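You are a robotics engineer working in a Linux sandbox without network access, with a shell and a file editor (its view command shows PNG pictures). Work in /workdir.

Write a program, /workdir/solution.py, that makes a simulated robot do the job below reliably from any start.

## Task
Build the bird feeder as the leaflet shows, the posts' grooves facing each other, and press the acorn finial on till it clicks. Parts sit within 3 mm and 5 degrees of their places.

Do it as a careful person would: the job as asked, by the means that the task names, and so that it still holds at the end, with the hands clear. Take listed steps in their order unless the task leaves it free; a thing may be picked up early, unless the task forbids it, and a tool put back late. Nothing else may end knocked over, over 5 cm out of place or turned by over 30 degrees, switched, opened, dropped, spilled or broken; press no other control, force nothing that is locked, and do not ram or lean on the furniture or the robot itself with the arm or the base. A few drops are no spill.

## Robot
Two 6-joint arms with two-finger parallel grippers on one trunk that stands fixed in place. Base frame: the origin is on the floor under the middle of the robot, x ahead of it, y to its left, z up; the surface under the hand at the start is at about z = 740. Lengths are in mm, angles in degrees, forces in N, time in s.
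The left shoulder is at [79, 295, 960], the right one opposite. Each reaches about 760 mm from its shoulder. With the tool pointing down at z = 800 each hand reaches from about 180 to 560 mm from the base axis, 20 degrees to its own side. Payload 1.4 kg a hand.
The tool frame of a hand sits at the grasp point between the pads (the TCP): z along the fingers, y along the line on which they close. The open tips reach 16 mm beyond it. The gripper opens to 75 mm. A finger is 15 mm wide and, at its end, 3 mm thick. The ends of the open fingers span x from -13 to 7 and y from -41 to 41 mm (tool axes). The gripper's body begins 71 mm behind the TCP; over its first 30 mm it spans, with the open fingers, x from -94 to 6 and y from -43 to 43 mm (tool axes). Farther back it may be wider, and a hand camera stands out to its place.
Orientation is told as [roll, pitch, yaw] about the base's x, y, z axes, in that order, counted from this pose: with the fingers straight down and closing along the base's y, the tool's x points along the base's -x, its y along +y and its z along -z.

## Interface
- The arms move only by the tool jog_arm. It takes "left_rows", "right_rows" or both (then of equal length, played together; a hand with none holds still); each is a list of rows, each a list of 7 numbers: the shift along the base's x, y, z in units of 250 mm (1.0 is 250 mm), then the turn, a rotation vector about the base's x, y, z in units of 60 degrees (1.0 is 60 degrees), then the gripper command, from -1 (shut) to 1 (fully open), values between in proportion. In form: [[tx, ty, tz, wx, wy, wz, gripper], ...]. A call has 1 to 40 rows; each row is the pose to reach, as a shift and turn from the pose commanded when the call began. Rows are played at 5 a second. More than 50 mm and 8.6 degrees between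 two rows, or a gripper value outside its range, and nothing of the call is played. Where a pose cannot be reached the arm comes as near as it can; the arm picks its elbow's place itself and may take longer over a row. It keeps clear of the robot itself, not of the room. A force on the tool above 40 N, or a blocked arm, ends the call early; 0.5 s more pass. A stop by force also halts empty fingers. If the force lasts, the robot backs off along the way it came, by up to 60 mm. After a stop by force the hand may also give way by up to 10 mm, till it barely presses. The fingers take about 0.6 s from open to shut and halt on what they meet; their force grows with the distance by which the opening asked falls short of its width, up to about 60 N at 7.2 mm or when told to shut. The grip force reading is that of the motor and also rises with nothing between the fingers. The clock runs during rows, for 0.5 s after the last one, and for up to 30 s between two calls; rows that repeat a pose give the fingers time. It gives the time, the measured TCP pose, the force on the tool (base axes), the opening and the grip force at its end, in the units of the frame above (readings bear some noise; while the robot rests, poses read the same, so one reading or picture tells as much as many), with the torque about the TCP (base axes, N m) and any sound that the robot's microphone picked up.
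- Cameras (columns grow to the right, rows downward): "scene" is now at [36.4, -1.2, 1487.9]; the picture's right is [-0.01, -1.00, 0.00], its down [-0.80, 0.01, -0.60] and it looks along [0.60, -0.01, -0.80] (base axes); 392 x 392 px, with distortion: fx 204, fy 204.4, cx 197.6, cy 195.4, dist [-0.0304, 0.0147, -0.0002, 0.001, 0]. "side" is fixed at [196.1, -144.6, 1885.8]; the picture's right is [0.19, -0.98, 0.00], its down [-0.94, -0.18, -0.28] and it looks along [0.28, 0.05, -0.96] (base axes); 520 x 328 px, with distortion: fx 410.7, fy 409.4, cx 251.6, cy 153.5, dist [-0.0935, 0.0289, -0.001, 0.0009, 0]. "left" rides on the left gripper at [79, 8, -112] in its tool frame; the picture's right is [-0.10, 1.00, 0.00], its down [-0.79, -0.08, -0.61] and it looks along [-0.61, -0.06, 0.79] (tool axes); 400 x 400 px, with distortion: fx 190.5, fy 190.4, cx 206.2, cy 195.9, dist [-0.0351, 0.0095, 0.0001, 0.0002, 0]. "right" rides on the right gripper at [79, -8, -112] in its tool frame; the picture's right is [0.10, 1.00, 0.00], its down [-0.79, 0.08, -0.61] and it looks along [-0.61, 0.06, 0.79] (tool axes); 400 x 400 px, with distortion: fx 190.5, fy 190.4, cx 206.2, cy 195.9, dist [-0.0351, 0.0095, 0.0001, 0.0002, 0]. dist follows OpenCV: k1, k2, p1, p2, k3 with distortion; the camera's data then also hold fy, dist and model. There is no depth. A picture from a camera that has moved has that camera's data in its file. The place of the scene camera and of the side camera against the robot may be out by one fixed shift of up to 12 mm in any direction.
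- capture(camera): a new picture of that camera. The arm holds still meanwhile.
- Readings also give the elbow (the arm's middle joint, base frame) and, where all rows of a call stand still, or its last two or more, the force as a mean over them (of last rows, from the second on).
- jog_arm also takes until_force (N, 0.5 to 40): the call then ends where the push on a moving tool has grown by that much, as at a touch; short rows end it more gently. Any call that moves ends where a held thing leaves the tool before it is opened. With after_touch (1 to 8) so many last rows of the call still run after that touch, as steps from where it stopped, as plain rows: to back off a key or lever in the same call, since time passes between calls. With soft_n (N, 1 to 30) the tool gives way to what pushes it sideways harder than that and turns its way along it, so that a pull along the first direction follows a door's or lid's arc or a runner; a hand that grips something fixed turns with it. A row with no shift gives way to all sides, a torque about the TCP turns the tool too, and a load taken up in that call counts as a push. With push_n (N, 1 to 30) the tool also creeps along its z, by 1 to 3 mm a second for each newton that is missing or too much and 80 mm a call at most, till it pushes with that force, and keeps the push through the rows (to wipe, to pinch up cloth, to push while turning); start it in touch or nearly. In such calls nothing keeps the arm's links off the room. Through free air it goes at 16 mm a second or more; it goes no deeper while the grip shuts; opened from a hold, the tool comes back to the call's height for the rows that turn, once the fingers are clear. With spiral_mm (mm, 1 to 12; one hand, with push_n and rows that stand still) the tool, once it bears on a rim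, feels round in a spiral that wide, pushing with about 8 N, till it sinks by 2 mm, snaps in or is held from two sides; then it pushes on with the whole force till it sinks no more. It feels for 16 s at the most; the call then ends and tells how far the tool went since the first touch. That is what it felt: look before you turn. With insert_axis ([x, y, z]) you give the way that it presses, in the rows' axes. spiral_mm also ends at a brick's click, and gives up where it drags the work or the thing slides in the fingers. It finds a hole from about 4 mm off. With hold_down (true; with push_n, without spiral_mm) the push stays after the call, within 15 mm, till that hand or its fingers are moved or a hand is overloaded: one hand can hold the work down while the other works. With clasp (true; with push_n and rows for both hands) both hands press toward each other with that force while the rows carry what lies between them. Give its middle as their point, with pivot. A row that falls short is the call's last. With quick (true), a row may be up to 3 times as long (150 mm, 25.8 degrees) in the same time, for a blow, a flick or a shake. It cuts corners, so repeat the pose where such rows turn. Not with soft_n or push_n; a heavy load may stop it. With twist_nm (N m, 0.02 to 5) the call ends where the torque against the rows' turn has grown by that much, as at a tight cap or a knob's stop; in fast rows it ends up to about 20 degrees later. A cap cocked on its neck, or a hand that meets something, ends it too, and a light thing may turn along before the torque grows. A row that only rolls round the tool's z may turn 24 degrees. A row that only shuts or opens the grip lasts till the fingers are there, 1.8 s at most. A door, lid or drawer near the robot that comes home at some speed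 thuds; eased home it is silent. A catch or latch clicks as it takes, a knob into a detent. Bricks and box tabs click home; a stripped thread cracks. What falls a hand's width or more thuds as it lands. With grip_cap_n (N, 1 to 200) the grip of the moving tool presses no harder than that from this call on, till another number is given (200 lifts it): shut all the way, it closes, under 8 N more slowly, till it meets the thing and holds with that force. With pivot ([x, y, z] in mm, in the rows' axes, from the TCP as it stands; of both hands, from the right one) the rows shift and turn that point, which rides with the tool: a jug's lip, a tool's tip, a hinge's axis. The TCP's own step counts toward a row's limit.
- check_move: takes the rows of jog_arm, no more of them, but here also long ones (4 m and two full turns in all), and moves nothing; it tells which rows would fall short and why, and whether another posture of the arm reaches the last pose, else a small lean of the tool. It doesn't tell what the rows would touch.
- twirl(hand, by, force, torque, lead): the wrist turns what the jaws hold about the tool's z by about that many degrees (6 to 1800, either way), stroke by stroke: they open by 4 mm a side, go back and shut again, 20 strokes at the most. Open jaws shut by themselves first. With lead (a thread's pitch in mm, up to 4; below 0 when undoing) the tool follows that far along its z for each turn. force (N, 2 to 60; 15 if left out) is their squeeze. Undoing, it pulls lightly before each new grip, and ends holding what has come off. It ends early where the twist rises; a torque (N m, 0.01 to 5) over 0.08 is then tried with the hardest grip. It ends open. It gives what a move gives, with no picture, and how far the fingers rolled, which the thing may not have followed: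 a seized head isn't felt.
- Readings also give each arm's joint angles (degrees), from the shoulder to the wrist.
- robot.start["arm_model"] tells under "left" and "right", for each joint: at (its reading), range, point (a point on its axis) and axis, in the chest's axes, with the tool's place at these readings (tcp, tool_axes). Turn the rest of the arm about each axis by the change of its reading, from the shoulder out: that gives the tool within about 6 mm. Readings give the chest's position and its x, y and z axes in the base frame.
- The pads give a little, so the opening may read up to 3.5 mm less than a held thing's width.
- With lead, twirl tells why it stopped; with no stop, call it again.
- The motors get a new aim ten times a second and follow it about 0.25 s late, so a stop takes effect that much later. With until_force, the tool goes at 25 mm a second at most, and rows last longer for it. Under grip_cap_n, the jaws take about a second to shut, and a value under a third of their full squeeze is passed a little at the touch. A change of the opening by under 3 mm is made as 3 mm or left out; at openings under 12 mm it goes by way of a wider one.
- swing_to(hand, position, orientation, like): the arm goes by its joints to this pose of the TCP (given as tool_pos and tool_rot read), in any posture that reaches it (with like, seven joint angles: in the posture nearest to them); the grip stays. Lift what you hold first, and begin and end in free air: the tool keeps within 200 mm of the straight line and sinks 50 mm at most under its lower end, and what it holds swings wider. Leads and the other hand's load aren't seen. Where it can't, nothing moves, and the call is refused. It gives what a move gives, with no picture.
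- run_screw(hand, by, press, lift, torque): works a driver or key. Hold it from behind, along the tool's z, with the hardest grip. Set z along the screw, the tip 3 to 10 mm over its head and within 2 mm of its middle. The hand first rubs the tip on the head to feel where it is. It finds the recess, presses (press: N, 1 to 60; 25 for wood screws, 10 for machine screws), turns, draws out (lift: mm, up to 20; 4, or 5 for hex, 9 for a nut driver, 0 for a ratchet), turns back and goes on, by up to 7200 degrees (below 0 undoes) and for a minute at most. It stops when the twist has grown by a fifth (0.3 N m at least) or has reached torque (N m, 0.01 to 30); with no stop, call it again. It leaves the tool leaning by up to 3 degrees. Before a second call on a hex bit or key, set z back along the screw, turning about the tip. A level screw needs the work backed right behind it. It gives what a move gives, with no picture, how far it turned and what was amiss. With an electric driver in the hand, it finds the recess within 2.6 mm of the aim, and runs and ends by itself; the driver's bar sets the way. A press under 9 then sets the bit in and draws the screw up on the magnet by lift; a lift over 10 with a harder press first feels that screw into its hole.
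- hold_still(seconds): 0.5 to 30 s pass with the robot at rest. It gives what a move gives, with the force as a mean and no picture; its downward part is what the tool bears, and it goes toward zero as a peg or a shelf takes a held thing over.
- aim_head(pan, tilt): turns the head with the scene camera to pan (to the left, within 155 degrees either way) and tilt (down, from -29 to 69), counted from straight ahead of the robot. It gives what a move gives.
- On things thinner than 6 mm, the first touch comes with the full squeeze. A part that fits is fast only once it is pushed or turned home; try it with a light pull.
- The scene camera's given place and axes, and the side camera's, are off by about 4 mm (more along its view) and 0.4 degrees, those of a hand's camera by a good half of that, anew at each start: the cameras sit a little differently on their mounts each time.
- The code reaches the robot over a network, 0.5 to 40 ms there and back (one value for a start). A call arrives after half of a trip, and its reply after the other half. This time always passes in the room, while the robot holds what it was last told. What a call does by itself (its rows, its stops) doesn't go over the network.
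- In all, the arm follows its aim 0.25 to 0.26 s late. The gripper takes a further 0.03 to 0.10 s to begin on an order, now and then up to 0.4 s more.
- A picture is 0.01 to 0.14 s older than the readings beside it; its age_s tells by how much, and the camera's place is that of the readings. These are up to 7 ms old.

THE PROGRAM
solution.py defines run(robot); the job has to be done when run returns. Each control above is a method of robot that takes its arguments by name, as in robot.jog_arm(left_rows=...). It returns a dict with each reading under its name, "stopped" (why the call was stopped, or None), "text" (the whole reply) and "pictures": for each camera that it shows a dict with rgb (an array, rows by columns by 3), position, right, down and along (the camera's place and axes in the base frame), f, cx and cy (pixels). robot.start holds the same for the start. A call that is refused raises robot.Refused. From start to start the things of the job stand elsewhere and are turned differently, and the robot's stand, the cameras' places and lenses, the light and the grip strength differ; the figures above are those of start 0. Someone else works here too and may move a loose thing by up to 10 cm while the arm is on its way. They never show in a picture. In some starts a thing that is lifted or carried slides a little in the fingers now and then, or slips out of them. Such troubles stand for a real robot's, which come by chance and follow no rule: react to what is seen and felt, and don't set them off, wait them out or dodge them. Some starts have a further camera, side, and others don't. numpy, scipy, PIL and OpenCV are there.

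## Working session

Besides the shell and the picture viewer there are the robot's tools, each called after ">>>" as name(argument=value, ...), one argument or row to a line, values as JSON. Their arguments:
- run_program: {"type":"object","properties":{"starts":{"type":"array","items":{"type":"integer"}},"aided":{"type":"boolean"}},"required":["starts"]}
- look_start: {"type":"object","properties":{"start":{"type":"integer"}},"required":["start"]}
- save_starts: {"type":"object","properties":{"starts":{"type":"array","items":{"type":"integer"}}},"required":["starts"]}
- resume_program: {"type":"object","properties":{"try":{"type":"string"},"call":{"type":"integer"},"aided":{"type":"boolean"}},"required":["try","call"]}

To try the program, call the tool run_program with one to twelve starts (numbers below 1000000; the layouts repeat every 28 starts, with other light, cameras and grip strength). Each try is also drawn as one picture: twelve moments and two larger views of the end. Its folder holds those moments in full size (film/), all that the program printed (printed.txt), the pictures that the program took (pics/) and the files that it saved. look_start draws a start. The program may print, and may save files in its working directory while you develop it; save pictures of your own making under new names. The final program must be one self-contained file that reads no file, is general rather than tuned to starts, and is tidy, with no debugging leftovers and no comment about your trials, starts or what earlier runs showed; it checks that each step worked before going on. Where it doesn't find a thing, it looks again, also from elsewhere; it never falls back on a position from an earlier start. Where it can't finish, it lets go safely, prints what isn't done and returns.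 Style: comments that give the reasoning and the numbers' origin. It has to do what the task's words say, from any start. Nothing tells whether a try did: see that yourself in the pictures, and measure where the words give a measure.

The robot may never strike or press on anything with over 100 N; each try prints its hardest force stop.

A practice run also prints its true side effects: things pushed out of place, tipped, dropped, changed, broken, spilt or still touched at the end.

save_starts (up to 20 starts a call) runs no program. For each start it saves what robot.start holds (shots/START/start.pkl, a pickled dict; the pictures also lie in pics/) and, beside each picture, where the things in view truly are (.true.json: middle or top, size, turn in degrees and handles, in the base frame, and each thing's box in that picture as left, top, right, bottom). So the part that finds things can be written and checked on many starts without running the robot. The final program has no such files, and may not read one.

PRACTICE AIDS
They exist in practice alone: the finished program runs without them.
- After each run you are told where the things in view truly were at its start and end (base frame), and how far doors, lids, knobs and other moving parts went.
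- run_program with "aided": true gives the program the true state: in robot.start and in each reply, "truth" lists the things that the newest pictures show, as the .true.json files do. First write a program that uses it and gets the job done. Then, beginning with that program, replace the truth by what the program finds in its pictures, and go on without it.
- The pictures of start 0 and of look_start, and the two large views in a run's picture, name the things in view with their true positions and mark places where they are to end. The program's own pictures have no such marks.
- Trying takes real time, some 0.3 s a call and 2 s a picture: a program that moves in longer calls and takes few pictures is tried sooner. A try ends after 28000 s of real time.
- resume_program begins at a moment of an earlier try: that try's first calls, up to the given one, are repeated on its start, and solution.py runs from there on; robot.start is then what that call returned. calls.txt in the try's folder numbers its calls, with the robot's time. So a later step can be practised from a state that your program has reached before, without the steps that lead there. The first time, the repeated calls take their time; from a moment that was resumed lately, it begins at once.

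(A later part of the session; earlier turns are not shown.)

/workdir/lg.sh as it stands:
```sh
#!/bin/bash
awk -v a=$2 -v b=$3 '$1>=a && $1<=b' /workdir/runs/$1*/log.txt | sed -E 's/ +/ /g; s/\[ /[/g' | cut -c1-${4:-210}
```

```bash
cd /workdir && ./lg.sh 013_start12 150 229 190 | grep -vE "confirm (base|panel)|pic " 
```

```text
 150 298.3 grip 0 gap 3.2 
 151 300.3 line l miss [-1.7 -0.1 -2. ] 
 151 300.3 SEAT wall [479.5 -23.3 764.1]
 152 307.5 travel l [477.1 -38. 978.7] q [-29.2 51.1 38.2 70.3 -44.8 -62.6] err [0. 1.1 -1.6 1.2 -0.2 -0.4] droop [0. 0.2 -1.2 0.6 -0.1 -0.2]
 153 307.5 confirm wall True 561/0.69/0.98/0 rel [-0.7 -0.4 125.1] [0.5 0.3 0.5] F [-3.2 0. -1.2] gap 2.9 doubt [0.29, 1.24, 0.71, 0.71, 0.21, 0.15]
 153 307.5 SECOND LOOK
 154 314.6 travel r [368.4 -13.4 935.5] q [60.1 12.1 131.6 -22.7 -55.4 -22.9] err [0. -0.3 0.4 -0.6 -0.2 0.3] droop [0. -0. 0. -0.4 -0. 0.1]
 155 314.6 confirm wall False rel [-0.3 -0.3 125.1] [0.5 0.3 0.4] F [-2.2 0.4 -0.7] gap 2.9 doubt [0.35, 1.26, 0.73, 0.71, 0.22, 0.16]
 156 315.9 line l miss [-0.1 1.4 -5.8] rel [1.9 1.8 119.7] [0.9 -0.3 -0.3] F [0.4 0.2 -0.1] gap 2.9 
 157 316.8 line l miss [-0.4 0.5 -5.6] rel [0.8 1.1 119.6] [0.4 -0.2 -0.1] F [-2.3 1. -0.3] gap 2.9 
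 158 317.8 line l miss [-1.2 1.9 -6.2] rel [2.8 3. 120. ] [1. -0.8 -0.1] F [1.2 -0.1 2.1] gap 2.9 
 159 318.7 line l miss [-0.5 1.4 -5.5] rel [2.2 1.6 119.4] [0.6 -0.6 -0.2] F [-0.3 -0.1 2. ] gap 2.9 
 160 318.7 confirm wall True 559/0.66/0.98/0 rel [2.6 0.9 119.1] [0.6 -0.6 -0.2] F [-0.3 -0.1 2. ] gap 2.9 doubt [0.27, 1.17, 0.51, 0.66, 0.18, 0.12]
 161 321.6 stroke False corner [8.3 4.3 4.6] rel [7.6 3.5 112. ] [1.4 -10.1 -0.9] F [1.7 0.5 3.8] gap 2.9
 161 321.6 ENTER wall False [0. 0.]
 162 324.1 stroke False corner [8.6 4.7 5.1] rel [8. 4. 112.5] [1.4 -10.1 -0.9] F [1. 0. 3.9] gap 2.9
 162 324.1 ENTER wall False [0. 0.]
 163 326.6 stroke False corner [8.2 3.9 5.3] rel [7.6 3.4 112.7] [1.3 -10. -0.6] F [1.8 -0.9 4.2] gap 2.9
 163 326.6 ENTER wall False [-0.3 0.1]
 164 329.2 stroke False corner [8. 5.4 5.2] rel [7.3 4.7 112.5] [1.7 -9.9 -0.8] F [1.3 -0.6 3.9] gap 2.9
 164 329.2 ENTER wall False [0. 0.1]
 165 330.6 line l miss [-0.8 -0.8 3.3] rel [-1.1 -0.5 120.8] [-0.8 0.1 -0.1] F [2.9 -2.2 3.8] gap 2.9 
 166 330.6 confirm wall True 560/0.70/0.97/0 rel [-1.1 -1.6 119.2] [-0.7 0.3 0.1] F [2.9 -2.2 3.8] gap 2.9 doubt [0.26, 1.14, 0.51, 0.65, 0.16, 0.1]
 166 330.6 SECOND LOOK
 167 333.2 travel r [331.3 -64.7 976.6] q [50.3 -15. 137. 2.8 -25. -15.1] err [-0.5 0.2 -0.2 0.9 0.6 0.4] droop [-0.3 -0. -0. 0.3 0.4 0.3]
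 168 333.2 confirm wall True 273/0.50/0.80/7 rel [11.3 -1.6 112.9] [-0.7 -9.3 0.2] F [2.2 -1.4 2.3] gap 2.9 doubt [0.65, 0.47, 0.5, 0.53, 0.43, 0.36]
 168 333.2 TROUBLE the left arm cannot reach
 168 333.2 SEAT wall [421.3 -64.3 764.1]
 169 340.8 travel l [441.4 -53.7 970.3] q [-48.2 37.8 61.1 51.8 26. 28.4] err [-0.6 -0.7 -1. -1. -1.2 1.4] droop [-0.4 0.3 -0.3 -0.4 -0.6 0.9]
 170 340.8 confirm wall False rel [-2.6 19.2 113.7] [3.2 1.3 0. ] F [-1.9 2.9 -0.9] gap 2.9 doubt [1.01, 1.07, 0.9, 0.48, 0.57, 0.41]
 170 340.8 TROUBLE the base is not where it was
 170 340.8 RELOCATE base
 171 347.0 travel l [205.1 515.1 992.1] q [55.7 5.4 96.1 78.1 -0.4 -0.2] err [0.5 -0.1 0.7 -0.1 0.4 -1. ] droop [-0.1 0.3 -0.1 -0.4 -0.4 0.2]
 172 351.6 travel r [197.6 -517.1 989. ] q [-56.1 5.7 96.7 78.4 0.1 1.3] err [0. -0.4 0.1 -0.4 -0.1 -0.2] droop [-0.3 -0.1 0. 0.2 0.3 0.2]
 173 351.6 find base True 0.92 [429.9 -14.4 758. ] -9
 173 351.6 SEAT wall [421.6 -63.9 764. ]
 174 358.9 travel l [438.3 -71.5 976.2] q [-49.2 37.9 60.1 50.3 24.3 30.2] err [0.3 -0.6 -0. 0.4 0.5 -0.5] droop [0. 0.2 -0.1 -0.2 -0.3 -0. ]
 175 358.9 confirm wall True 519/0.70/0.86/0 rel [-2.7 -5.5 116.8] [-0.1 0.6 -0.7] F [1.3 -0.9 0.6] gap 2.9 doubt [0.46, 0.23, 0.46, 0.17, 0.37, 0.17]
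 176 360.2 line l miss [1. 0.9 4. ] rel [-1.6 -1.3 110.2] [-0.2 0.5 -0.3] F [1.7 -2.6 -0.3] gap 2.9 
 177 361.2 line l miss [0.2 -0.2 1. ] rel [-0.7 0.4 113.1] [0.1 0.3 0. ] F [-0.4 1. -0.7] gap 2.9 
 178 361.2 confirm wall True 521/0.73/0.94/0 rel [-0.8 1.2 112.4] [0.2 0.2 0.1] F [-0.4 1. -0.7] gap 2.9 doubt [0.45, 0.19, 0.45, 0.14, 0.35, 0.13]
 179 364.0 stroke True corner [1.9 -0.8 -9.2] rel [1.5 -0.7 96.5] [-0.3 -7.8 0.1] F [0.2 0.5 -0.2] gap 2.9
 180 366.1 stroke True corner [-0.9 -1.2 -6.7] rel [-0.8 -1.2 91. ] [-0.1 -3.2 0.1] F [-1.6 1.5 -0.8] gap 2.9
 180 366.1 ENTER wall True [0. 0.]
 181 370.1 stroke True corner [0.8 -1.8 -89. ] rel [0.8 -1.8 11. ] [-0.6 -0.6 -0.1] F [-1.5 0.7 6.2] gap 2.9
 182 371.8 stroke True corner [1.9 -2. -90.2] rel [1.9 -2. 9.8] [-0.5 -0.5 -0.1] F [-0.2 1.1 8.3] gap 2.9
 183 373.6 stroke True corner [2.8 -2.5 -90.6] rel [2.8 -2.5 9.4] [-0.7 -0.7 -0.1] F [-2.2 1.7 7.3] gap 2.9
 184 375.3 stroke True corner [2.5 -2.7 -90.9] rel [2.5 -2.7 9.1] [-0.4 -0.7 -0.1] F [-1.5 0.5 8.6] gap 2.9
 185 377.1 stroke True corner [3. -2.2 -90.4] rel [3. -2.2 9.6] [-0.5 -0.8 -0. ] F [-1. -0.7 7.2] gap 2.9
 185 377.1 LOWER wall False
 186 378.6 grip 22.0 gap 22.0 rel [1.4 -1.1 7.6] [-0.4 -0.6 0.1] F [0.3 0. -0.4] gap 22.0
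 187 380.2 line l miss [-1.7 -0.5 1. ] rel [0. 0.2 0. ] [-0. -0. 0.5] F [0.9 -1.8 0.3] gap 22.0 
 188 380.2 confirm wall True 72/0.79/1.00/0 rel [0. 0.2 -0. ] [0.3 -0. 0.3] F [0.9 -1.8 0.3] gap 22.0 doubt [0.79, 0.41, 0.1, 0.25, 0.2, 0.35]
 188 380.2 SEATED rel [0. 0.2 -0. ] [0.3 -0. 0.3] F [0.9 -1.8 0.3] gap 22.0
 188 380.2 PICK wall right tilt 30 [421.3 -63.3 813.1]
 189 387.2 travel l [200.7 518.3 989.4] q [56.4 5.4 96.7 77.7 0.1 -1.4] err [-0.3 -0.1 0.1 0.2 -0.1 0.3] droop [-0.1 0.1 -0.1 -0.3 -0. 0.1]
 190 393.3 travel r [400.8 -139.1 879.7] q [7. 15.6 124.4 14.7 57.4 59.8] err [0.4 -0.4 -0.1 0. -0.1 -0.4] droop [-0.1 -0.2 0. 0.2 0.3 0. ]
 192 400.3 travel r [394. -59.9 890.1] q [39.7 22.5 99.5 39.5 -20.6 -43.9] err [-0.1 -0.2 -0.1 -0.3 -0.2 0.3] droop [-0.1 -0.2 -0. 0.1 0.3 0.1]
 193 400.3 confirm wall True 82/0.78/0.98/0 
 194 402.1 line r miss [2.7 1.4 2.6] 
 195 403.0 line r miss [0.3 -0.2 1. ] 
 196 403.0 confirm wall True 78/0.93/0.90/0 
 197 404.6 line r miss [-2.1 -0.7 -0.4] 
 198 405.5 line r miss [-0.3 0.3 1.3] 
 199 407.0 grip 0 gap 3.2 
 200 411.0 line r miss [0.5 -0.5 -0.7] 
 200 411.0 SEAT wall [478.9 -22.2 764. ]
 201 416.4 travel r [480.9 -22.7 978.8] q [28.9 44.9 43.4 72.7 24.5 48.9] err [-0. -0. 0.3 0.5 0.1 0.2] droop [-0.1 -0.4 0.4 -0.1 0.2 0.2]
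 202 416.4 confirm wall True 404/0.76/1.00/1 rel [4.3 -1.4 126.3] [-0.6 0.1 -0.5] F [-0.1 1.1 0.6] gap 3.2 doubt [0.17, 0.31, 0.55, 0.29, 0.13, 0.16]
 203 418.0 line r miss [1.6 1.3 4. ] rel [-2.1 2.1 110. ] [0.5 0.3 -0.1] F [1.7 1.1 -0.6] gap 3.2 
 204 418.9 line r miss [-0. 0.2 0.2] rel [-0.2 0. 113.8] [0.1 0. 0. ] F [-0.9 0.1 -1. ] gap 3.2 
 205 418.9 confirm wall True 404/0.77/1.00/0 rel [-0.5 -0.1 113.8] [-0.1 0.2 0.1] F [-0.9 0.1 -1. ] gap 3.2 doubt [0.13, 0.27, 0.54, 0.27, 0.1, 0.12]
 206 421.9 stroke False corner [3.9 -4.3 -0.1] rel [3.4 -4.1 106.4] [-0.9 -8.8 0.2] F [1.5 0.6 1.2] gap 3.2
 206 421.9 ENTER wall False [0. 0.]
 207 424.5 stroke False corner [7.9 -7.7 -0.4] rel [7.3 -7.6 106.5] [-1.4 -9.3 -0. ] F [1.5 1.4 2.9] gap 3.2
 207 424.5 ENTER wall False [0. 0.]
 208 427.0 stroke True corner [2.2 -1.4 -7.1] rel [1.8 -1.3 98.9] [-0.2 -8.2 0.1] F [0.1 -0.5 0.4] gap 3.2
 209 429.1 stroke False corner [-0.2 -1. -0.9] rel [-0.1 -1.1 96.4] [-0.3 -3.6 0.1] F [-1. -1.2 -0.8] gap 3.2
 210 431.3 stroke False corner [0.8 -1.1 -1.3] rel [0.9 -1.2 95.9] [-0.6 -3.8 0.1] F [-2. -0.4 -0.3] gap 3.2
 211 433.4 stroke False corner [1.3 -1.1 -1.6] rel [1.3 -1.2 95.7] [-0.4 -3.6 0.2] F [-1.5 -0.1 -0.9] gap 3.2
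 212 435.6 stroke False corner [0.7 -2. -1.6] rel [0.8 -2.1 95.7] [-0.4 -3.6 0.1] F [-2.7 -0.6 -0.8] gap 3.2
 213 437.7 stroke False corner [0.4 -0.3 -1.8] rel [0.5 -0.4 95.6] [-0.3 -3.5 0.1] F [-2.3 -0.8 -0.6] gap 3.2
 214 439.9 stroke False corner [1.6 -3.9 -0. ] rel [1.7 -4. 97.1] [-0.7 -3.9 0.1] F [-0.5 0. -1.7] gap 3.2
 214 439.9 ENTER wall False [0.7 0.5]
 215 442.4 stroke False corner [3.6 -4.4 -0. ] rel [3.1 -4.2 106.4] [-1.1 -8.7 0.3] F [2.1 0.6 0.3] gap 3.2
 215 442.4 ENTER wall False [-0.3 0. ]
 216 443.8 line r miss [-2. 0.5 -4. ] rel [0.6 -2.8 128. ] [-0.5 -0.5 0.1] F [-3. -1. -1.8] gap 3.2 
 217 443.8 confirm wall True 404/0.77/1.00/0 rel [0.5 -2.5 128.4] [-0.7 -0.4 -0.2] F [-3. -1. -1.8] gap 3.2 doubt [0.12, 0.25, 0.54, 0.26, 0.09, 0.1]
 217 443.8 SECOND LOOK
 218 449.1 travel l [373.9 8.5 938.2] q [-53.7 6.3 141.6 -37.9 33. 8.3] err [0. 0. -0. -0.4 0.2 -0.1] droop [-0.1 0.1 -0.1 -0.4 0.1 0.1]
 219 449.1 confirm wall True 343/0.74/0.87/1 rel [0.6 -2.7 128.8] [-0.8 -0.6 -0.2] F [-1.7 -0.4 -0.8] gap 3.2 doubt [0.18, 0.16, 0.21, 0.14, 0.09, 0.11]
 220 450.6 line r miss [-1.5 0.1 -5.4] rel [0.7 -2.4 119.5] [-0.5 -0.4 -0. ] F [1.4 0.3 -0.6] gap 3.2 
 221 451.6 line r miss [-1.4 -0.1 -2.8] rel [0.6 -1.6 116.8] [-0.2 -0.1 -0. ] F [-0.2 -1. 0.8] gap 3.2 
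 222 451.6 confirm wall True 404/0.74/1.00/0 rel [0.5 -1.5 116.8] [-0.2 -0.1 -0.1] F [-0.2 -1. 0.8] gap 3.2 doubt [0.1, 0.14, 0.23, 0.13, 0.08, 0.09]
 223 454.5 stroke False corner [4. -1.4 0.4] rel [3.5 -1.1 107.1] [-0.9 -9. 0.4] F [0.9 0.3 3.2] gap 3.2
 223 454.5 ENTER wall False [0.8 1.3]
 224 457.1 stroke True corner [1.1 1.6 -7.5] rel [0.7 1.7 98.5] [0.2 -8.1 0.1] F [1.4 0.7 0.4] gap 3.2
 225 459.2 stroke True corner [-1.3 0.4 -7.2] rel [-1.3 0.3 90.4] [0. -3.3 0.2] F [-0.5 -0.8 -0.4] gap 3.2
 225 459.2 ENTER wall True [0.8 -0.6]
 226 463.2 stroke True corner [0. 2.1 -100.3] rel [0. 2.1 -0.3] [-0.1 -0.2 0.2] F [0. -0.5 2.1] gap 3.2
 226 463.2 LOWER wall True
 227 464.7 grip 22.0 gap 22.0 rel [-1.5 3.9 -3.2] [0.1 -0.1 0.2] F [0.1 0. -0.4] gap 22.0
 228 466.2 line r miss [1.4 0.4 0.5] rel [0.3 0.5 0. ] [-0. 0. 0.2] F [0. -0.4 -1.3] gap 22.0 
 229 466.2 confirm wall True 76/1.00/0.99/0 rel [0.3 0.4 -0. ] [0.4 0. 0.1] F [0. -0.4 -1.3] gap 22.0 doubt [0.41, 0.79, 0.1, 0.2, 0.24, 0.3]
 229 466.2 SEATED rel [0.3 0.4 -0. ] [0.4 0. 0.1] F [0. -0.4 -1.3] gap 22.0
 229 466.2 CHECKPOINT 06wall
 229 466.2 PICK wall left tilt 25 [443.1 262.6 796.8]
```

```bash
cd /workdir && ./lg.sh 013_start5 162 189 190 | grep -vE "confirm (base|panel)|pic "; ./lg.sh 013_start5 233 247 190 | grep -vE "confirm (base|panel)"; grep -E "pic " runs/013_start12/log.txt | awk '$1>=150 && $1<=230 {print $1,$4}' | tr '\n' ';'
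```

```text
 162 338.2 travel l [450.7 -38.3 976.5] q [-53.5 52.7 33.7 80.4 47.9 76.9] err [-0. 0.3 -0.4 0.3 0.4 -0.1] droop [0. -0.2 -0.2 -0.1 -0.1 -0. ]
 163 338.2 confirm wall True 574/0.86/0.99/0 rel [-1.6 -0.7 123.3] [0. 0.5 0. ] F [0.5 0.9 -1.2] gap 3.2 doubt [0.83, 0.44, 0.26, 0.25, 0.41, 0.14]
 164 339.4 line l miss [0.5 -0.3 1.9] rel [-0.6 0.5 112.1] [0. 0.2 -0. ] F [1.7 -3.5 0.5] gap 3.2 
 165 339.4 confirm wall True 573/0.86/0.99/0 rel [-1.3 0.4 110.4] [0.2 0.4 -0.1] F [1.7 -3.5 0.5] gap 3.2 doubt [0.76, 0.4, 0.23, 0.21, 0.35, 0.11]
 166 342.2 stroke False corner [1.5 -3.5 0.1] rel [1.1 -3.5 106. ] [-1.1 -8. 0. ] F [1. -1.8 1. ] gap 3.2
 166 342.2 ENTER wall False [0. 0.]
 167 344.8 stroke False corner [3.3 -4.1 0.2] rel [2.9 -3.8 106.4] [-1.3 -8.5 0.4] F [1.1 -1.6 1.3] gap 3.2
 167 344.8 ENTER wall False [0. 0.]
 168 347.3 stroke True corner [2. -0.1 -5.8] rel [1.6 -0.1 100.1] [-0. -8.1 -0. ] F [0.7 -2.6 0.5] gap 3.2
 169 349.4 stroke False corner [-0.7 -6. 1.1] rel [-0.7 -6.1 98.6] [-1.4 -3.4 0. ] F [-1.2 2.4 -0.1] gap 3.2
 170 351.6 stroke False corner [1. -5.4 0.4] rel [1.1 -5.6 97.7] [-1.4 -3.7 0.2] F [-0.9 1.2 1.4] gap 3.2
 171 353.7 stroke False corner [0.1 -4. -0.5] rel [0.2 -4.2 97.1] [-1.5 -3.3 0.3] F [-0.7 1.6 -0.9] gap 3.2
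 172 355.8 stroke False corner [0.9 -6.3 0.5] rel [1. -6.5 97.8] [-1.2 -3.6 0.1] F [-0.9 1.8 -0.2] gap 3.2
 173 357.9 stroke False corner [-0.1 -4.3 0.4] rel [-0.1 -4.6 98. ] [-1.3 -3.2 0.3] F [0.2 -1.4 0.9] gap 3.2
 174 360.0 stroke False corner [-0.5 -7.1 0.2] rel [-0.4 -7.1 97.6] [-1.2 -3.6 0.1] F [-0.6 0.8 0.3] gap 3.2
 174 360.0 ENTER wall False [-0.1 0.1]
 175 362.6 stroke False corner [3. -5.8 0.7] rel [2.6 -5.5 106.9] [-1.7 -8.3 0.3] F [0.4 -1.8 1.4] gap 3.2
 175 362.6 ENTER wall False [0.9 0.2]
 176 364.0 line l miss [-0.3 0.8 -2.7] rel [-0.1 -1.9 126.7] [-0.7 -0. -0. ] F [-1.7 3.8 -1.6] gap 3.2 
 177 364.0 confirm wall True 573/0.90/0.97/0 rel [-0.6 -2.5 126.5] [-0.6 0.1 0. ] F [-1.7 3.8 -1.6] gap 3.2 doubt [0.7, 0.37, 0.22, 0.18, 0.31, 0.1]
 177 364.0 SECOND LOOK
 178 371.1 travel r [402.2 -212.5 936.5] q [-11.4 20.7 109.5 57.9 75.1 93.5] err [-0.3 0.2 -0.5 1.4 0.2 1.2] droop [-0.1 -0.1 -0.1 0.9 0.2 0.9]
 179 371.1 confirm wall True 294/0.81/0.97/1 rel [0.5 -2.5 126.9] [-0.6 -0.1 0.2] F [-0.7 1.5 -0.8] gap 3.2 doubt [0.27, 0.27, 0.17, 0.15, 0.2, 0.1]
 180 372.6 line l miss [-1. 0.7 -2.2] rel [0.7 -2.1 116.2] [-0.7 -0.1 -0.1] F [0.6 -3.2 0.3] gap 3.2 
 181 372.6 confirm wall True 566/0.87/0.74/0 rel [0.4 -2.2 115.1] [-0.6 -0.1 -0.2] F [0.6 -3.2 0.3] gap 3.2 doubt [0.32, 0.2, 0.16, 0.13, 0.2, 0.08]
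 182 375.4 stroke True corner [1. 1. -4.6] rel [0.6 0.9 101. ] [0. -7.7 -0.1] F [0.2 -1. -0.2] gap 3.2
 183 377.6 stroke False corner [0.6 -2.9 1.6] rel [0.7 -3.1 99. ] [-0.9 -3.5 0.2] F [-1.1 0.7 0.7] gap 3.2
 184 379.7 stroke False corner [-0. -1.9 -0.9] rel [0.1 -2.1 96.8] [-0.8 -3.1 0.2] F [-1.8 2.5 0. ] gap 3.2
 185 381.8 stroke True corner [-0.3 0.4 -3.8] rel [-0.3 0.2 93.9] [-0.5 -3.1 0.2] F [-1.3 1.2 -1.2] gap 3.2
 185 381.8 ENTER wall True [-0.1 0.5]
 186 385.9 stroke True corner [-1.9 0.9 -100. ] rel [-1.9 0.9 -0. ] [0.4 0.3 -0.2] F [-0.8 0. 2.6] gap 3.2
 186 385.9 LOWER wall True
 187 387.4 grip 22.0 gap 22.2 rel [-2.3 3.3 1.5] [0.8 0.4 -0.2] F [-0.6 0.9 -0.4] gap 22.2
 188 388.9 line l miss [-0. 0.9 -1.5] rel [-0.1 0.3 0. ] [0. -0. 0.3] F [0.6 0.7 -0.2] gap 22.2 
 189 388.9 confirm wall True 28/1.00/0.85/1 rel [-0.1 0.4 0.5] [-0.7 0.4 -2. ] F [0.6 0.7 -0.2] gap 22.2 doubt [2.11, 1.96, 2.73, 1.55, 2.71, 0.45]
 189 388.9 SEATED rel [-0.1 0.4 0.5] [-0.7 0.4 -2. ] F [0.6 0.7 -0.2] gap 22.2
 189 388.9 CHECKPOINT 06wall
 189 388.9 PICK wall left tilt 20 [467.9 413.2 796.8]
 233 468.9 line l miss [0.4 -0.1 0.6] 
 233 468.9 SEAT pane [370.7 -24.4 764.2]
 234 474.1 travel l [370.6 -23.1 977.3] q [-47.7 29.3 67.4 60.5 -5.2 -13.4] err [0. 0.1 -0.3 0.6 0.1 0.1] droop [0. -0.2 0.1 0.2 -0.1 -0.1]
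 235 474.1 pic 67 base:424/0.59/3 frame:422/0.97/0 pane:332/0.78/1 post:247/0.77/21 post:268/0.91/7 post:258/0.88/1 pane:155/1.00/0 wall:180/0.70/0 wall:152/0.96/0 rel [2.1 0.7 122.4] [0.2 -
 235 474.1 confirm pane True 332/0.78/0.99/1 rel [2.1 0.7 122.4] [0.2 -0.3 -0.3] F [-1.9 1.2 -1.2] gap 3.0 doubt [0.24, 0.37, 0.57, 0.38, 0.24, 0.19]
 236 475.4 line l miss [0.8 -1.8 1.7] rel [-2.7 -0.1 112.3] [-0.2 0.4 0.2] F [2.5 -1.5 0.1] gap 3.0 
 237 475.4 pic 68 base:438/0.51/1 frame:422/0.96/8 pane:332/0.74/0 post:259/0.68/6 post:329/0.91/6 wall:182/0.66/0 post:262/0.90/0 pane:151/1.00/0 wall:153/0.88/0 rel [-2.5 -0.3 111.5] [-0.2
 237 475.4 confirm pane True 332/0.74/0.99/0 rel [-2.5 -0.3 111.5] [-0.2 0.5 0.2] F [2.5 -1.5 0.1] gap 3.0 doubt [0.21, 0.35, 0.56, 0.37, 0.23, 0.14]
 238 478.3 stroke True corner [0.7 -0. -6.8] rel [0.3 -0.1 99.1] [-0.4 -8.1 -0.1] F [0. 0. 0.6] gap 3.0
 239 480.5 stroke True corner [-2. 0.6 -7.3] rel [-2. 0.6 90.4] [0. -3.1 0.1] F [-1.4 1.1 -0.8] gap 3.0
 239 480.5 ENTER pane True [0. 0.]
 240 484.4 stroke True corner [-0.9 -0.5 -95.6] rel [-0.9 -0.5 4.4] [-0.2 -0.3 0.2] F [-0.7 1.3 5.8] gap 3.0
 241 486.1 stroke True corner [-1. -1. -95.] rel [-1. -1. 5.] [-0.2 0. -0.1] F [0.6 0.2 4.4] gap 3.0
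 242 487.8 stroke True corner [-0.8 -1. -95.6] rel [-0.8 -1. 4.4] [-0.2 0.1 -0.1] F [-0.1 2.4 5.4] gap 3.0
 243 489.5 stroke True corner [-1. -0.7 -95.8] rel [-1. -0.7 4.2] [-0.2 0.1 -0. ] F [-1. 0.8 5.4] gap 3.0
 244 491.2 stroke True corner [-0.9 -0.6 -95.5] rel [-0.9 -0.6 4.5] [-0.2 -0.1 -0.1] F [0.6 -0.5 3.1] gap 3.0
 244 491.2 LOWER pane False
 245 492.8 grip 22.0 gap 22.0 rel [-2.5 -0.9 4.1] [-0.2 0.1 -0.1] F [-0.2 -0.2 -0.8] gap 22.0
 246 494.3 line l miss [0.4 -0.7 -0.1] rel [-0.1 -0.1 0. ] [0. 0. 0.1] F [-0.4 0.5 0.3] gap 22.0 
 247 494.3 pic 69 base:857/0.65/1 frame:248/0.98/12 post:318/0.84/11 post:404/0.89/12 wall:219/0.57/0 post:216/0.76/1 post:308/0.97/2 rel [-0. -0.1 0. ] [-0.4 0. 0. ] F [-0.4 0.5 0.3] gap 22
 247 494.3 confirm pane True 111/1.00/1.00/0 rel [-0. -0.1 0. ] [-0.4 0. 0. ] F [-0.4 0.5 0.3] gap 22.0 doubt [0.52, 0.73, 0.1, 0.21, 0.24, 0.32]
 247 494.3 SEATED rel [-0. -0.1 0. ] [-0.4 0. 0. ] F [-0.4 0.5 0.3] gap 22.0
 247 494.3 CHECKPOINT 09pane
 247 494.3 PICK frame right tilt 15 [353.9 -335.5 746.1]
153 46;155 47;160 48;166 49;168 50;170 51;173 52;175 53;178 54;188 55;191 56;193 57;196 58;202 59;205 60;217 61;219 62;222 63;229 64;
```

```bash
cd /workdir && ls && wc -l src/*.py && cat build.sh prog.py dbg.py sm.sh lg.sh
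```

```text
an1.py
an10.py
an11.py
an2.py
an3.py
an4.py
an5.py
an6.py
an7.py
an8.py
an9.py
armfit.py
ba.py
ba2.py
ba26.pkl
ba26b.pkl
build.sh
dbg.py
explib.py
kin0.py
lay.py
ld.py
lg.sh
lib.py
models0.py
pics
prog.py
runs
sheet.py
shots
show.py
sm.sh
solution.py
src
start0
startcams.pkl
t_gamma.py
t_plan.py
t_scene.py
t_sheet.py
t_track.py
t_why.py
t_x.py
v
vis.py
  161 src/10_geometry.py
  220 src/20_shapes.py
  344 src/30_picture.py
  147 src/40_estimate.py
  280 src/50_arm.py
  255 src/60_scene.py
  153 src/70_plan.py
  247 src/80_skills.py
  113 src/90_job.py
 1920 total
#!/bin/bash
# build.sh [extra.py ...] : joins src/*.py (and practice extras) into solution.py ; lib.py is the importable copy
cd /workdir; cat src/*.py > lib.py; cat lib.py "$@" > solution.py
def practice(robot):
    job_for(robot).build()


# ===== practice harness (never in the final program) =====
import pickle, time, sys, traceback
np.set_printoptions(precision=1, suppress=True, linewidth=200)
LOG = []
class Tap:
    def __init__(s, robot):
        s.robot, s.start, s.Refused, s.calls, s.t, s.npic, s.last = robot, robot.start, robot.Refused, 0, 0.0, 0, robot.start
    def __getattr__(s, name):
        if name.startswith('__') or name == 'robot': raise AttributeError(name)
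        def call(**k):
            r = getattr(s.robot, name)(**k); s.calls += 1; s.npic += name == 'capture'
            if 't' in r: s.t = r['t']; s.last = r
            LOG.append((name, k, r))
            notes = [x for x in r['text'].split('\n') if any(w in x.lower() for w in ('sound', 'click', 'thud', 'reach', 'slid', 'left the', 'heard', 'spiral'))]
            if r.get('stopped') or notes: say('   !!', r.get('stopped'), notes)
            return r
        return call
    def __getstate__(s): return {}
TAP = None
OUT = open('log.txt', 'w')
def say(*a): print('%4d %6.1f' % (TAP.calls, TAP.t), *a, file=OUT, flush=True)
def wrap(cls, name, before=None, after=None):
    f = getattr(cls, name)
    def g(*a, **k):
        if before: before(*a, **k)
        r = f(*a, **k)
        if after: after(r, *a, **k)
        return r
    setattr(cls, name, g)
CTX = {}
def rel():
    if 'seat' not in CTX: return ''
    arm, part, grip, seat = CTX['seat']
    d = difference(inverse(seat.pose) @ part.pose, np.eye(4))
    return 'rel %s %s F %s gap %.1f' % (d[:3], d[3:], arm.force, arm.gap)
wrap(Arm, 'line', after=lambda r, arm, pose, *a, **k: say('  line', arm.name[0], 'miss', arm.miss(pose, (0, 0, 0))[:3], rel(), '' if r else 'STOPPED'))
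wrap(Arm, 'travel', after=lambda r, arm, goal: say(' travel', arm.name[0], arm.pose[:3, 3], 'q', arm.read, 'err', goal - arm.read, 'droop', arm.droop))
wrap(Arm, 'set_opening', after=lambda r, arm, o, **k: say('  grip', o, 'gap', arm.gap, rel()))
SHOTS = []; MOVES = []
wrap(Arm, 'follow', after=lambda r, arm, path, gives=None: MOVES.append(dict(call=TAP.calls, side=arm.side, path=np.array(path), cmd=arm.command, way=arm.way, motors=arm.chain.motors, load=arm.load and arm.load.kind, com=arm.load and carry(arm.load.local, arm.load.shape.centre), free=False, force=arm.force)))
wrap(Arm, 'learn_droop', after=lambda r, arm: MOVES[-1].update(free=True))
def _shot(view, sc):
    pts = []
    for t in sc.things:
        if t.found and sc.size_in(view, t) > 9:
            o = Outline(view.picture, view.camera.pose, [(t.shape, t.pose)], *sc.blockers(view.camera, [t]), spacing=4)
            if o.length: pts.append((o.pixels.astype(np.float32), t in view.seen))
    return pts
def _study(r, sc, view, *a, **k):
    say('  pic %d' % view.n, ' '.join('%s:%d/%.2f/%.0f' % (t.kind[:5], s.length, s.edge_share, s.surprise) for t, s in view.seen.items() if s.length > 150 or t.parent is not None and isinstance(t.parent, Node) and not isinstance(t.parent, Thing)), rel())
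    SHOTS[view.n][2] = _shot(view, sc)
wrap(Scene, 'study', after=_study)
def _look(view, sc, arm=None):
    view.n = len(SHOTS); SHOTS.append([TAP.calls, list(LOG[-1][2]['pictures'].items())[0], []])
wrap(Scene, 'look', after=_look)
def _confirm(r, sc, view, thing, *a, **k):
    s = view.seen.get(thing)
    d = ''
    if 'seat' in CTX: d = 'doubt %s' % CTX['seat'][1].doubt(CTX['seat'][3].parent, shift(*CTX['seat'][1].pose[:3, 3])).round(2).tolist()
    say('  confirm', thing.kind, r, '%d/%.2f/%.2f/%.0f' % (s.length, s.edge_share, s.colour_share, s.surprise) if s else '', rel(), d)
    SHOTS[view.n][2] = _shot(view, sc)
wrap(Scene, 'confirm', after=_confirm)
wrap(Scene, 'find', after=lambda r, sc, view, t, *a, **k: (say('  find', t.kind, r, '%.2f' % t.merit, t.middle, '%.0f' % heading(t.pose)), SHOTS[view.n].__setitem__(2, _shot(view, sc))))
wrap(Worker, 'pick', before=lambda w, arm, part, grip, *a, **k: say('PICK', part.kind, arm.name, 'tilt %.0f' % angle_between(grip.pose[:3, 2], -UP), part.middle))
wrap(Worker, 'seat', before=lambda w, arm, seat: (CTX.__setitem__('seat', (arm, arm.load, arm.grip, seat)), say('SEAT', arm.load.kind, seat.pose[:3, 3])), after=lambda *a, **k: (say('SEATED', rel()), CTX.clear()))
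wrap(Fitting, 'stroke', after=lambda r, f, legs, corner=(0, 0): say('  stroke', r, 'corner', carry(inverse(f.seat.pose) @ f.part.pose, (*corner, 0)) - (*corner, f.seat.depth), rel()))
wrap(Fitting, 'enter', after=lambda r, f, aside: say(' ENTER', f.part.kind, r, aside))
wrap(Fitting, 'lower', after=lambda r, f: say(' LOWER', f.part.kind, r))
wrap(Worker, 'second_look', before=lambda *a: say(' SECOND LOOK'))
wrap(Worker, 'relocate', before=lambda w, t: say('RELOCATE', t.kind))
wrap(Job, 'recover', before=lambda w, t: (say('TROUBLE', t), print('TROUBLE', TAP.calls, t), CTX.clear()))
wrap(Job, 'fit', after=lambda r, w, part, goals: checkpoint(w, '%02d%s' % (sum(t.fitted for t in w.scene.things), part.kind)))
wrap(Worker, 'survey', after=lambda r, w: checkpoint(w, '00'))
import types
_m = types.ModuleType('solmod'); sys.modules['solmod'] = _m
for _k, _v in list(globals().items()):
    if isinstance(_v, type) and _v.__module__ == __name__: _v.__module__ = 'solmod'; setattr(_m, _k, _v)
def checkpoint(obj, name):
    pickle.dump((TAP.calls, obj), open('ck_%s.pkl' % name, 'wb')); say('CHECKPOINT', name)
    open('ck_%s.key' % name, 'w').write(_key(TAP.last))
def _key(r): return str([list(np.round(r[k], 0)) for k in ('left_tool_pos', 'right_tool_pos', 'left_tool_rot', 'right_tool_rot')])
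def job_for(robot):
    import glob
    if robot.start['t'] < 1: return Job(robot)
    def far(f): return np.abs(np.array(eval(open(f).read(), {'np': np})) - np.array(eval(_key(robot.start), {'np': np}))).sum()
    f = min(sorted(glob.glob('/workdir/runs/*/ck_*.key'))[::-1], key=far); print('resumed', f, far(f))
    w = restore(f[:-3] + 'pkl'); w.scene.take(robot.start); return w
def restore(path):
    calls, w = pickle.load(open(path, 'rb')); TAP.calls = calls
    w.robot = w.scene.robot = TAP
    for a in w.scene.arms: a.robot = TAP
    return w
def run(robot):
    global TAP
    TAP = Tap(robot); t0 = time.time(); c0 = time.process_time()
    try: practice(TAP)
    except Exception: traceback.print_exc(file=OUT); print(traceback.format_exc()[-400:])
    finally:
        print('calls', TAP.calls, 'pics', TAP.npic, 'sim %.0f real %.0f cpu %.0f' % (TAP.t, time.time() - t0, time.process_time() - c0)); OUT.flush()
        pickle.dump(MOVES, open('moves.pkl', 'wb'))
        pickle.dump(SHOTS, open('shots.pkl', 'wb'))
        pickle.dump([(n, k, {a: b for a, b in r.items() if a != 'pictures'}) for n, k, r in LOG], open('calls.pkl', 'wb'))
#!/bin/bash
# sm.sh RUNPREFIX : one line per part
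for r in /workdir/runs/$1*; do echo "== $r"; grep -E "PICK|ENTER|LOWER|SEATED|TROUBLE|Trouble|Error|SECOND|RELOC|!!|CHECKP" $r/log.txt | awk '{c=$1; $1=""; $2=""; 
 if ($3=="PICK") printf "\n%s %s %s%s", c, $4, substr($5,1,1), $7; else if ($3=="ENTER") printf " %s", ($5=="True"?"+":"-"); else if ($3=="LOWER") printf " %s", ($5=="True"?"home":"NOTHOME"); else if ($3=="SECOND") printf " 2nd"; else if ($3=="CHECKPOINT") printf " ck%s", c; else if ($3=="SEATED") {s=$0; sub(/ F .*/,"",s); sub(/ *SEATED rel/,"",s); gsub(/ +/," ",s); printf "%s", s} else printf "\n    %s%s", c, substr($0,1,200)}'; echo; done
#!/bin/bash
awk -v a=$2 -v b=$3 '$1>=a && $1<=b' /workdir/runs/$1*/log.txt | sed -E 's/ +/ /g; s/\[ /[/g' | cut -c1-${4:-210}
```

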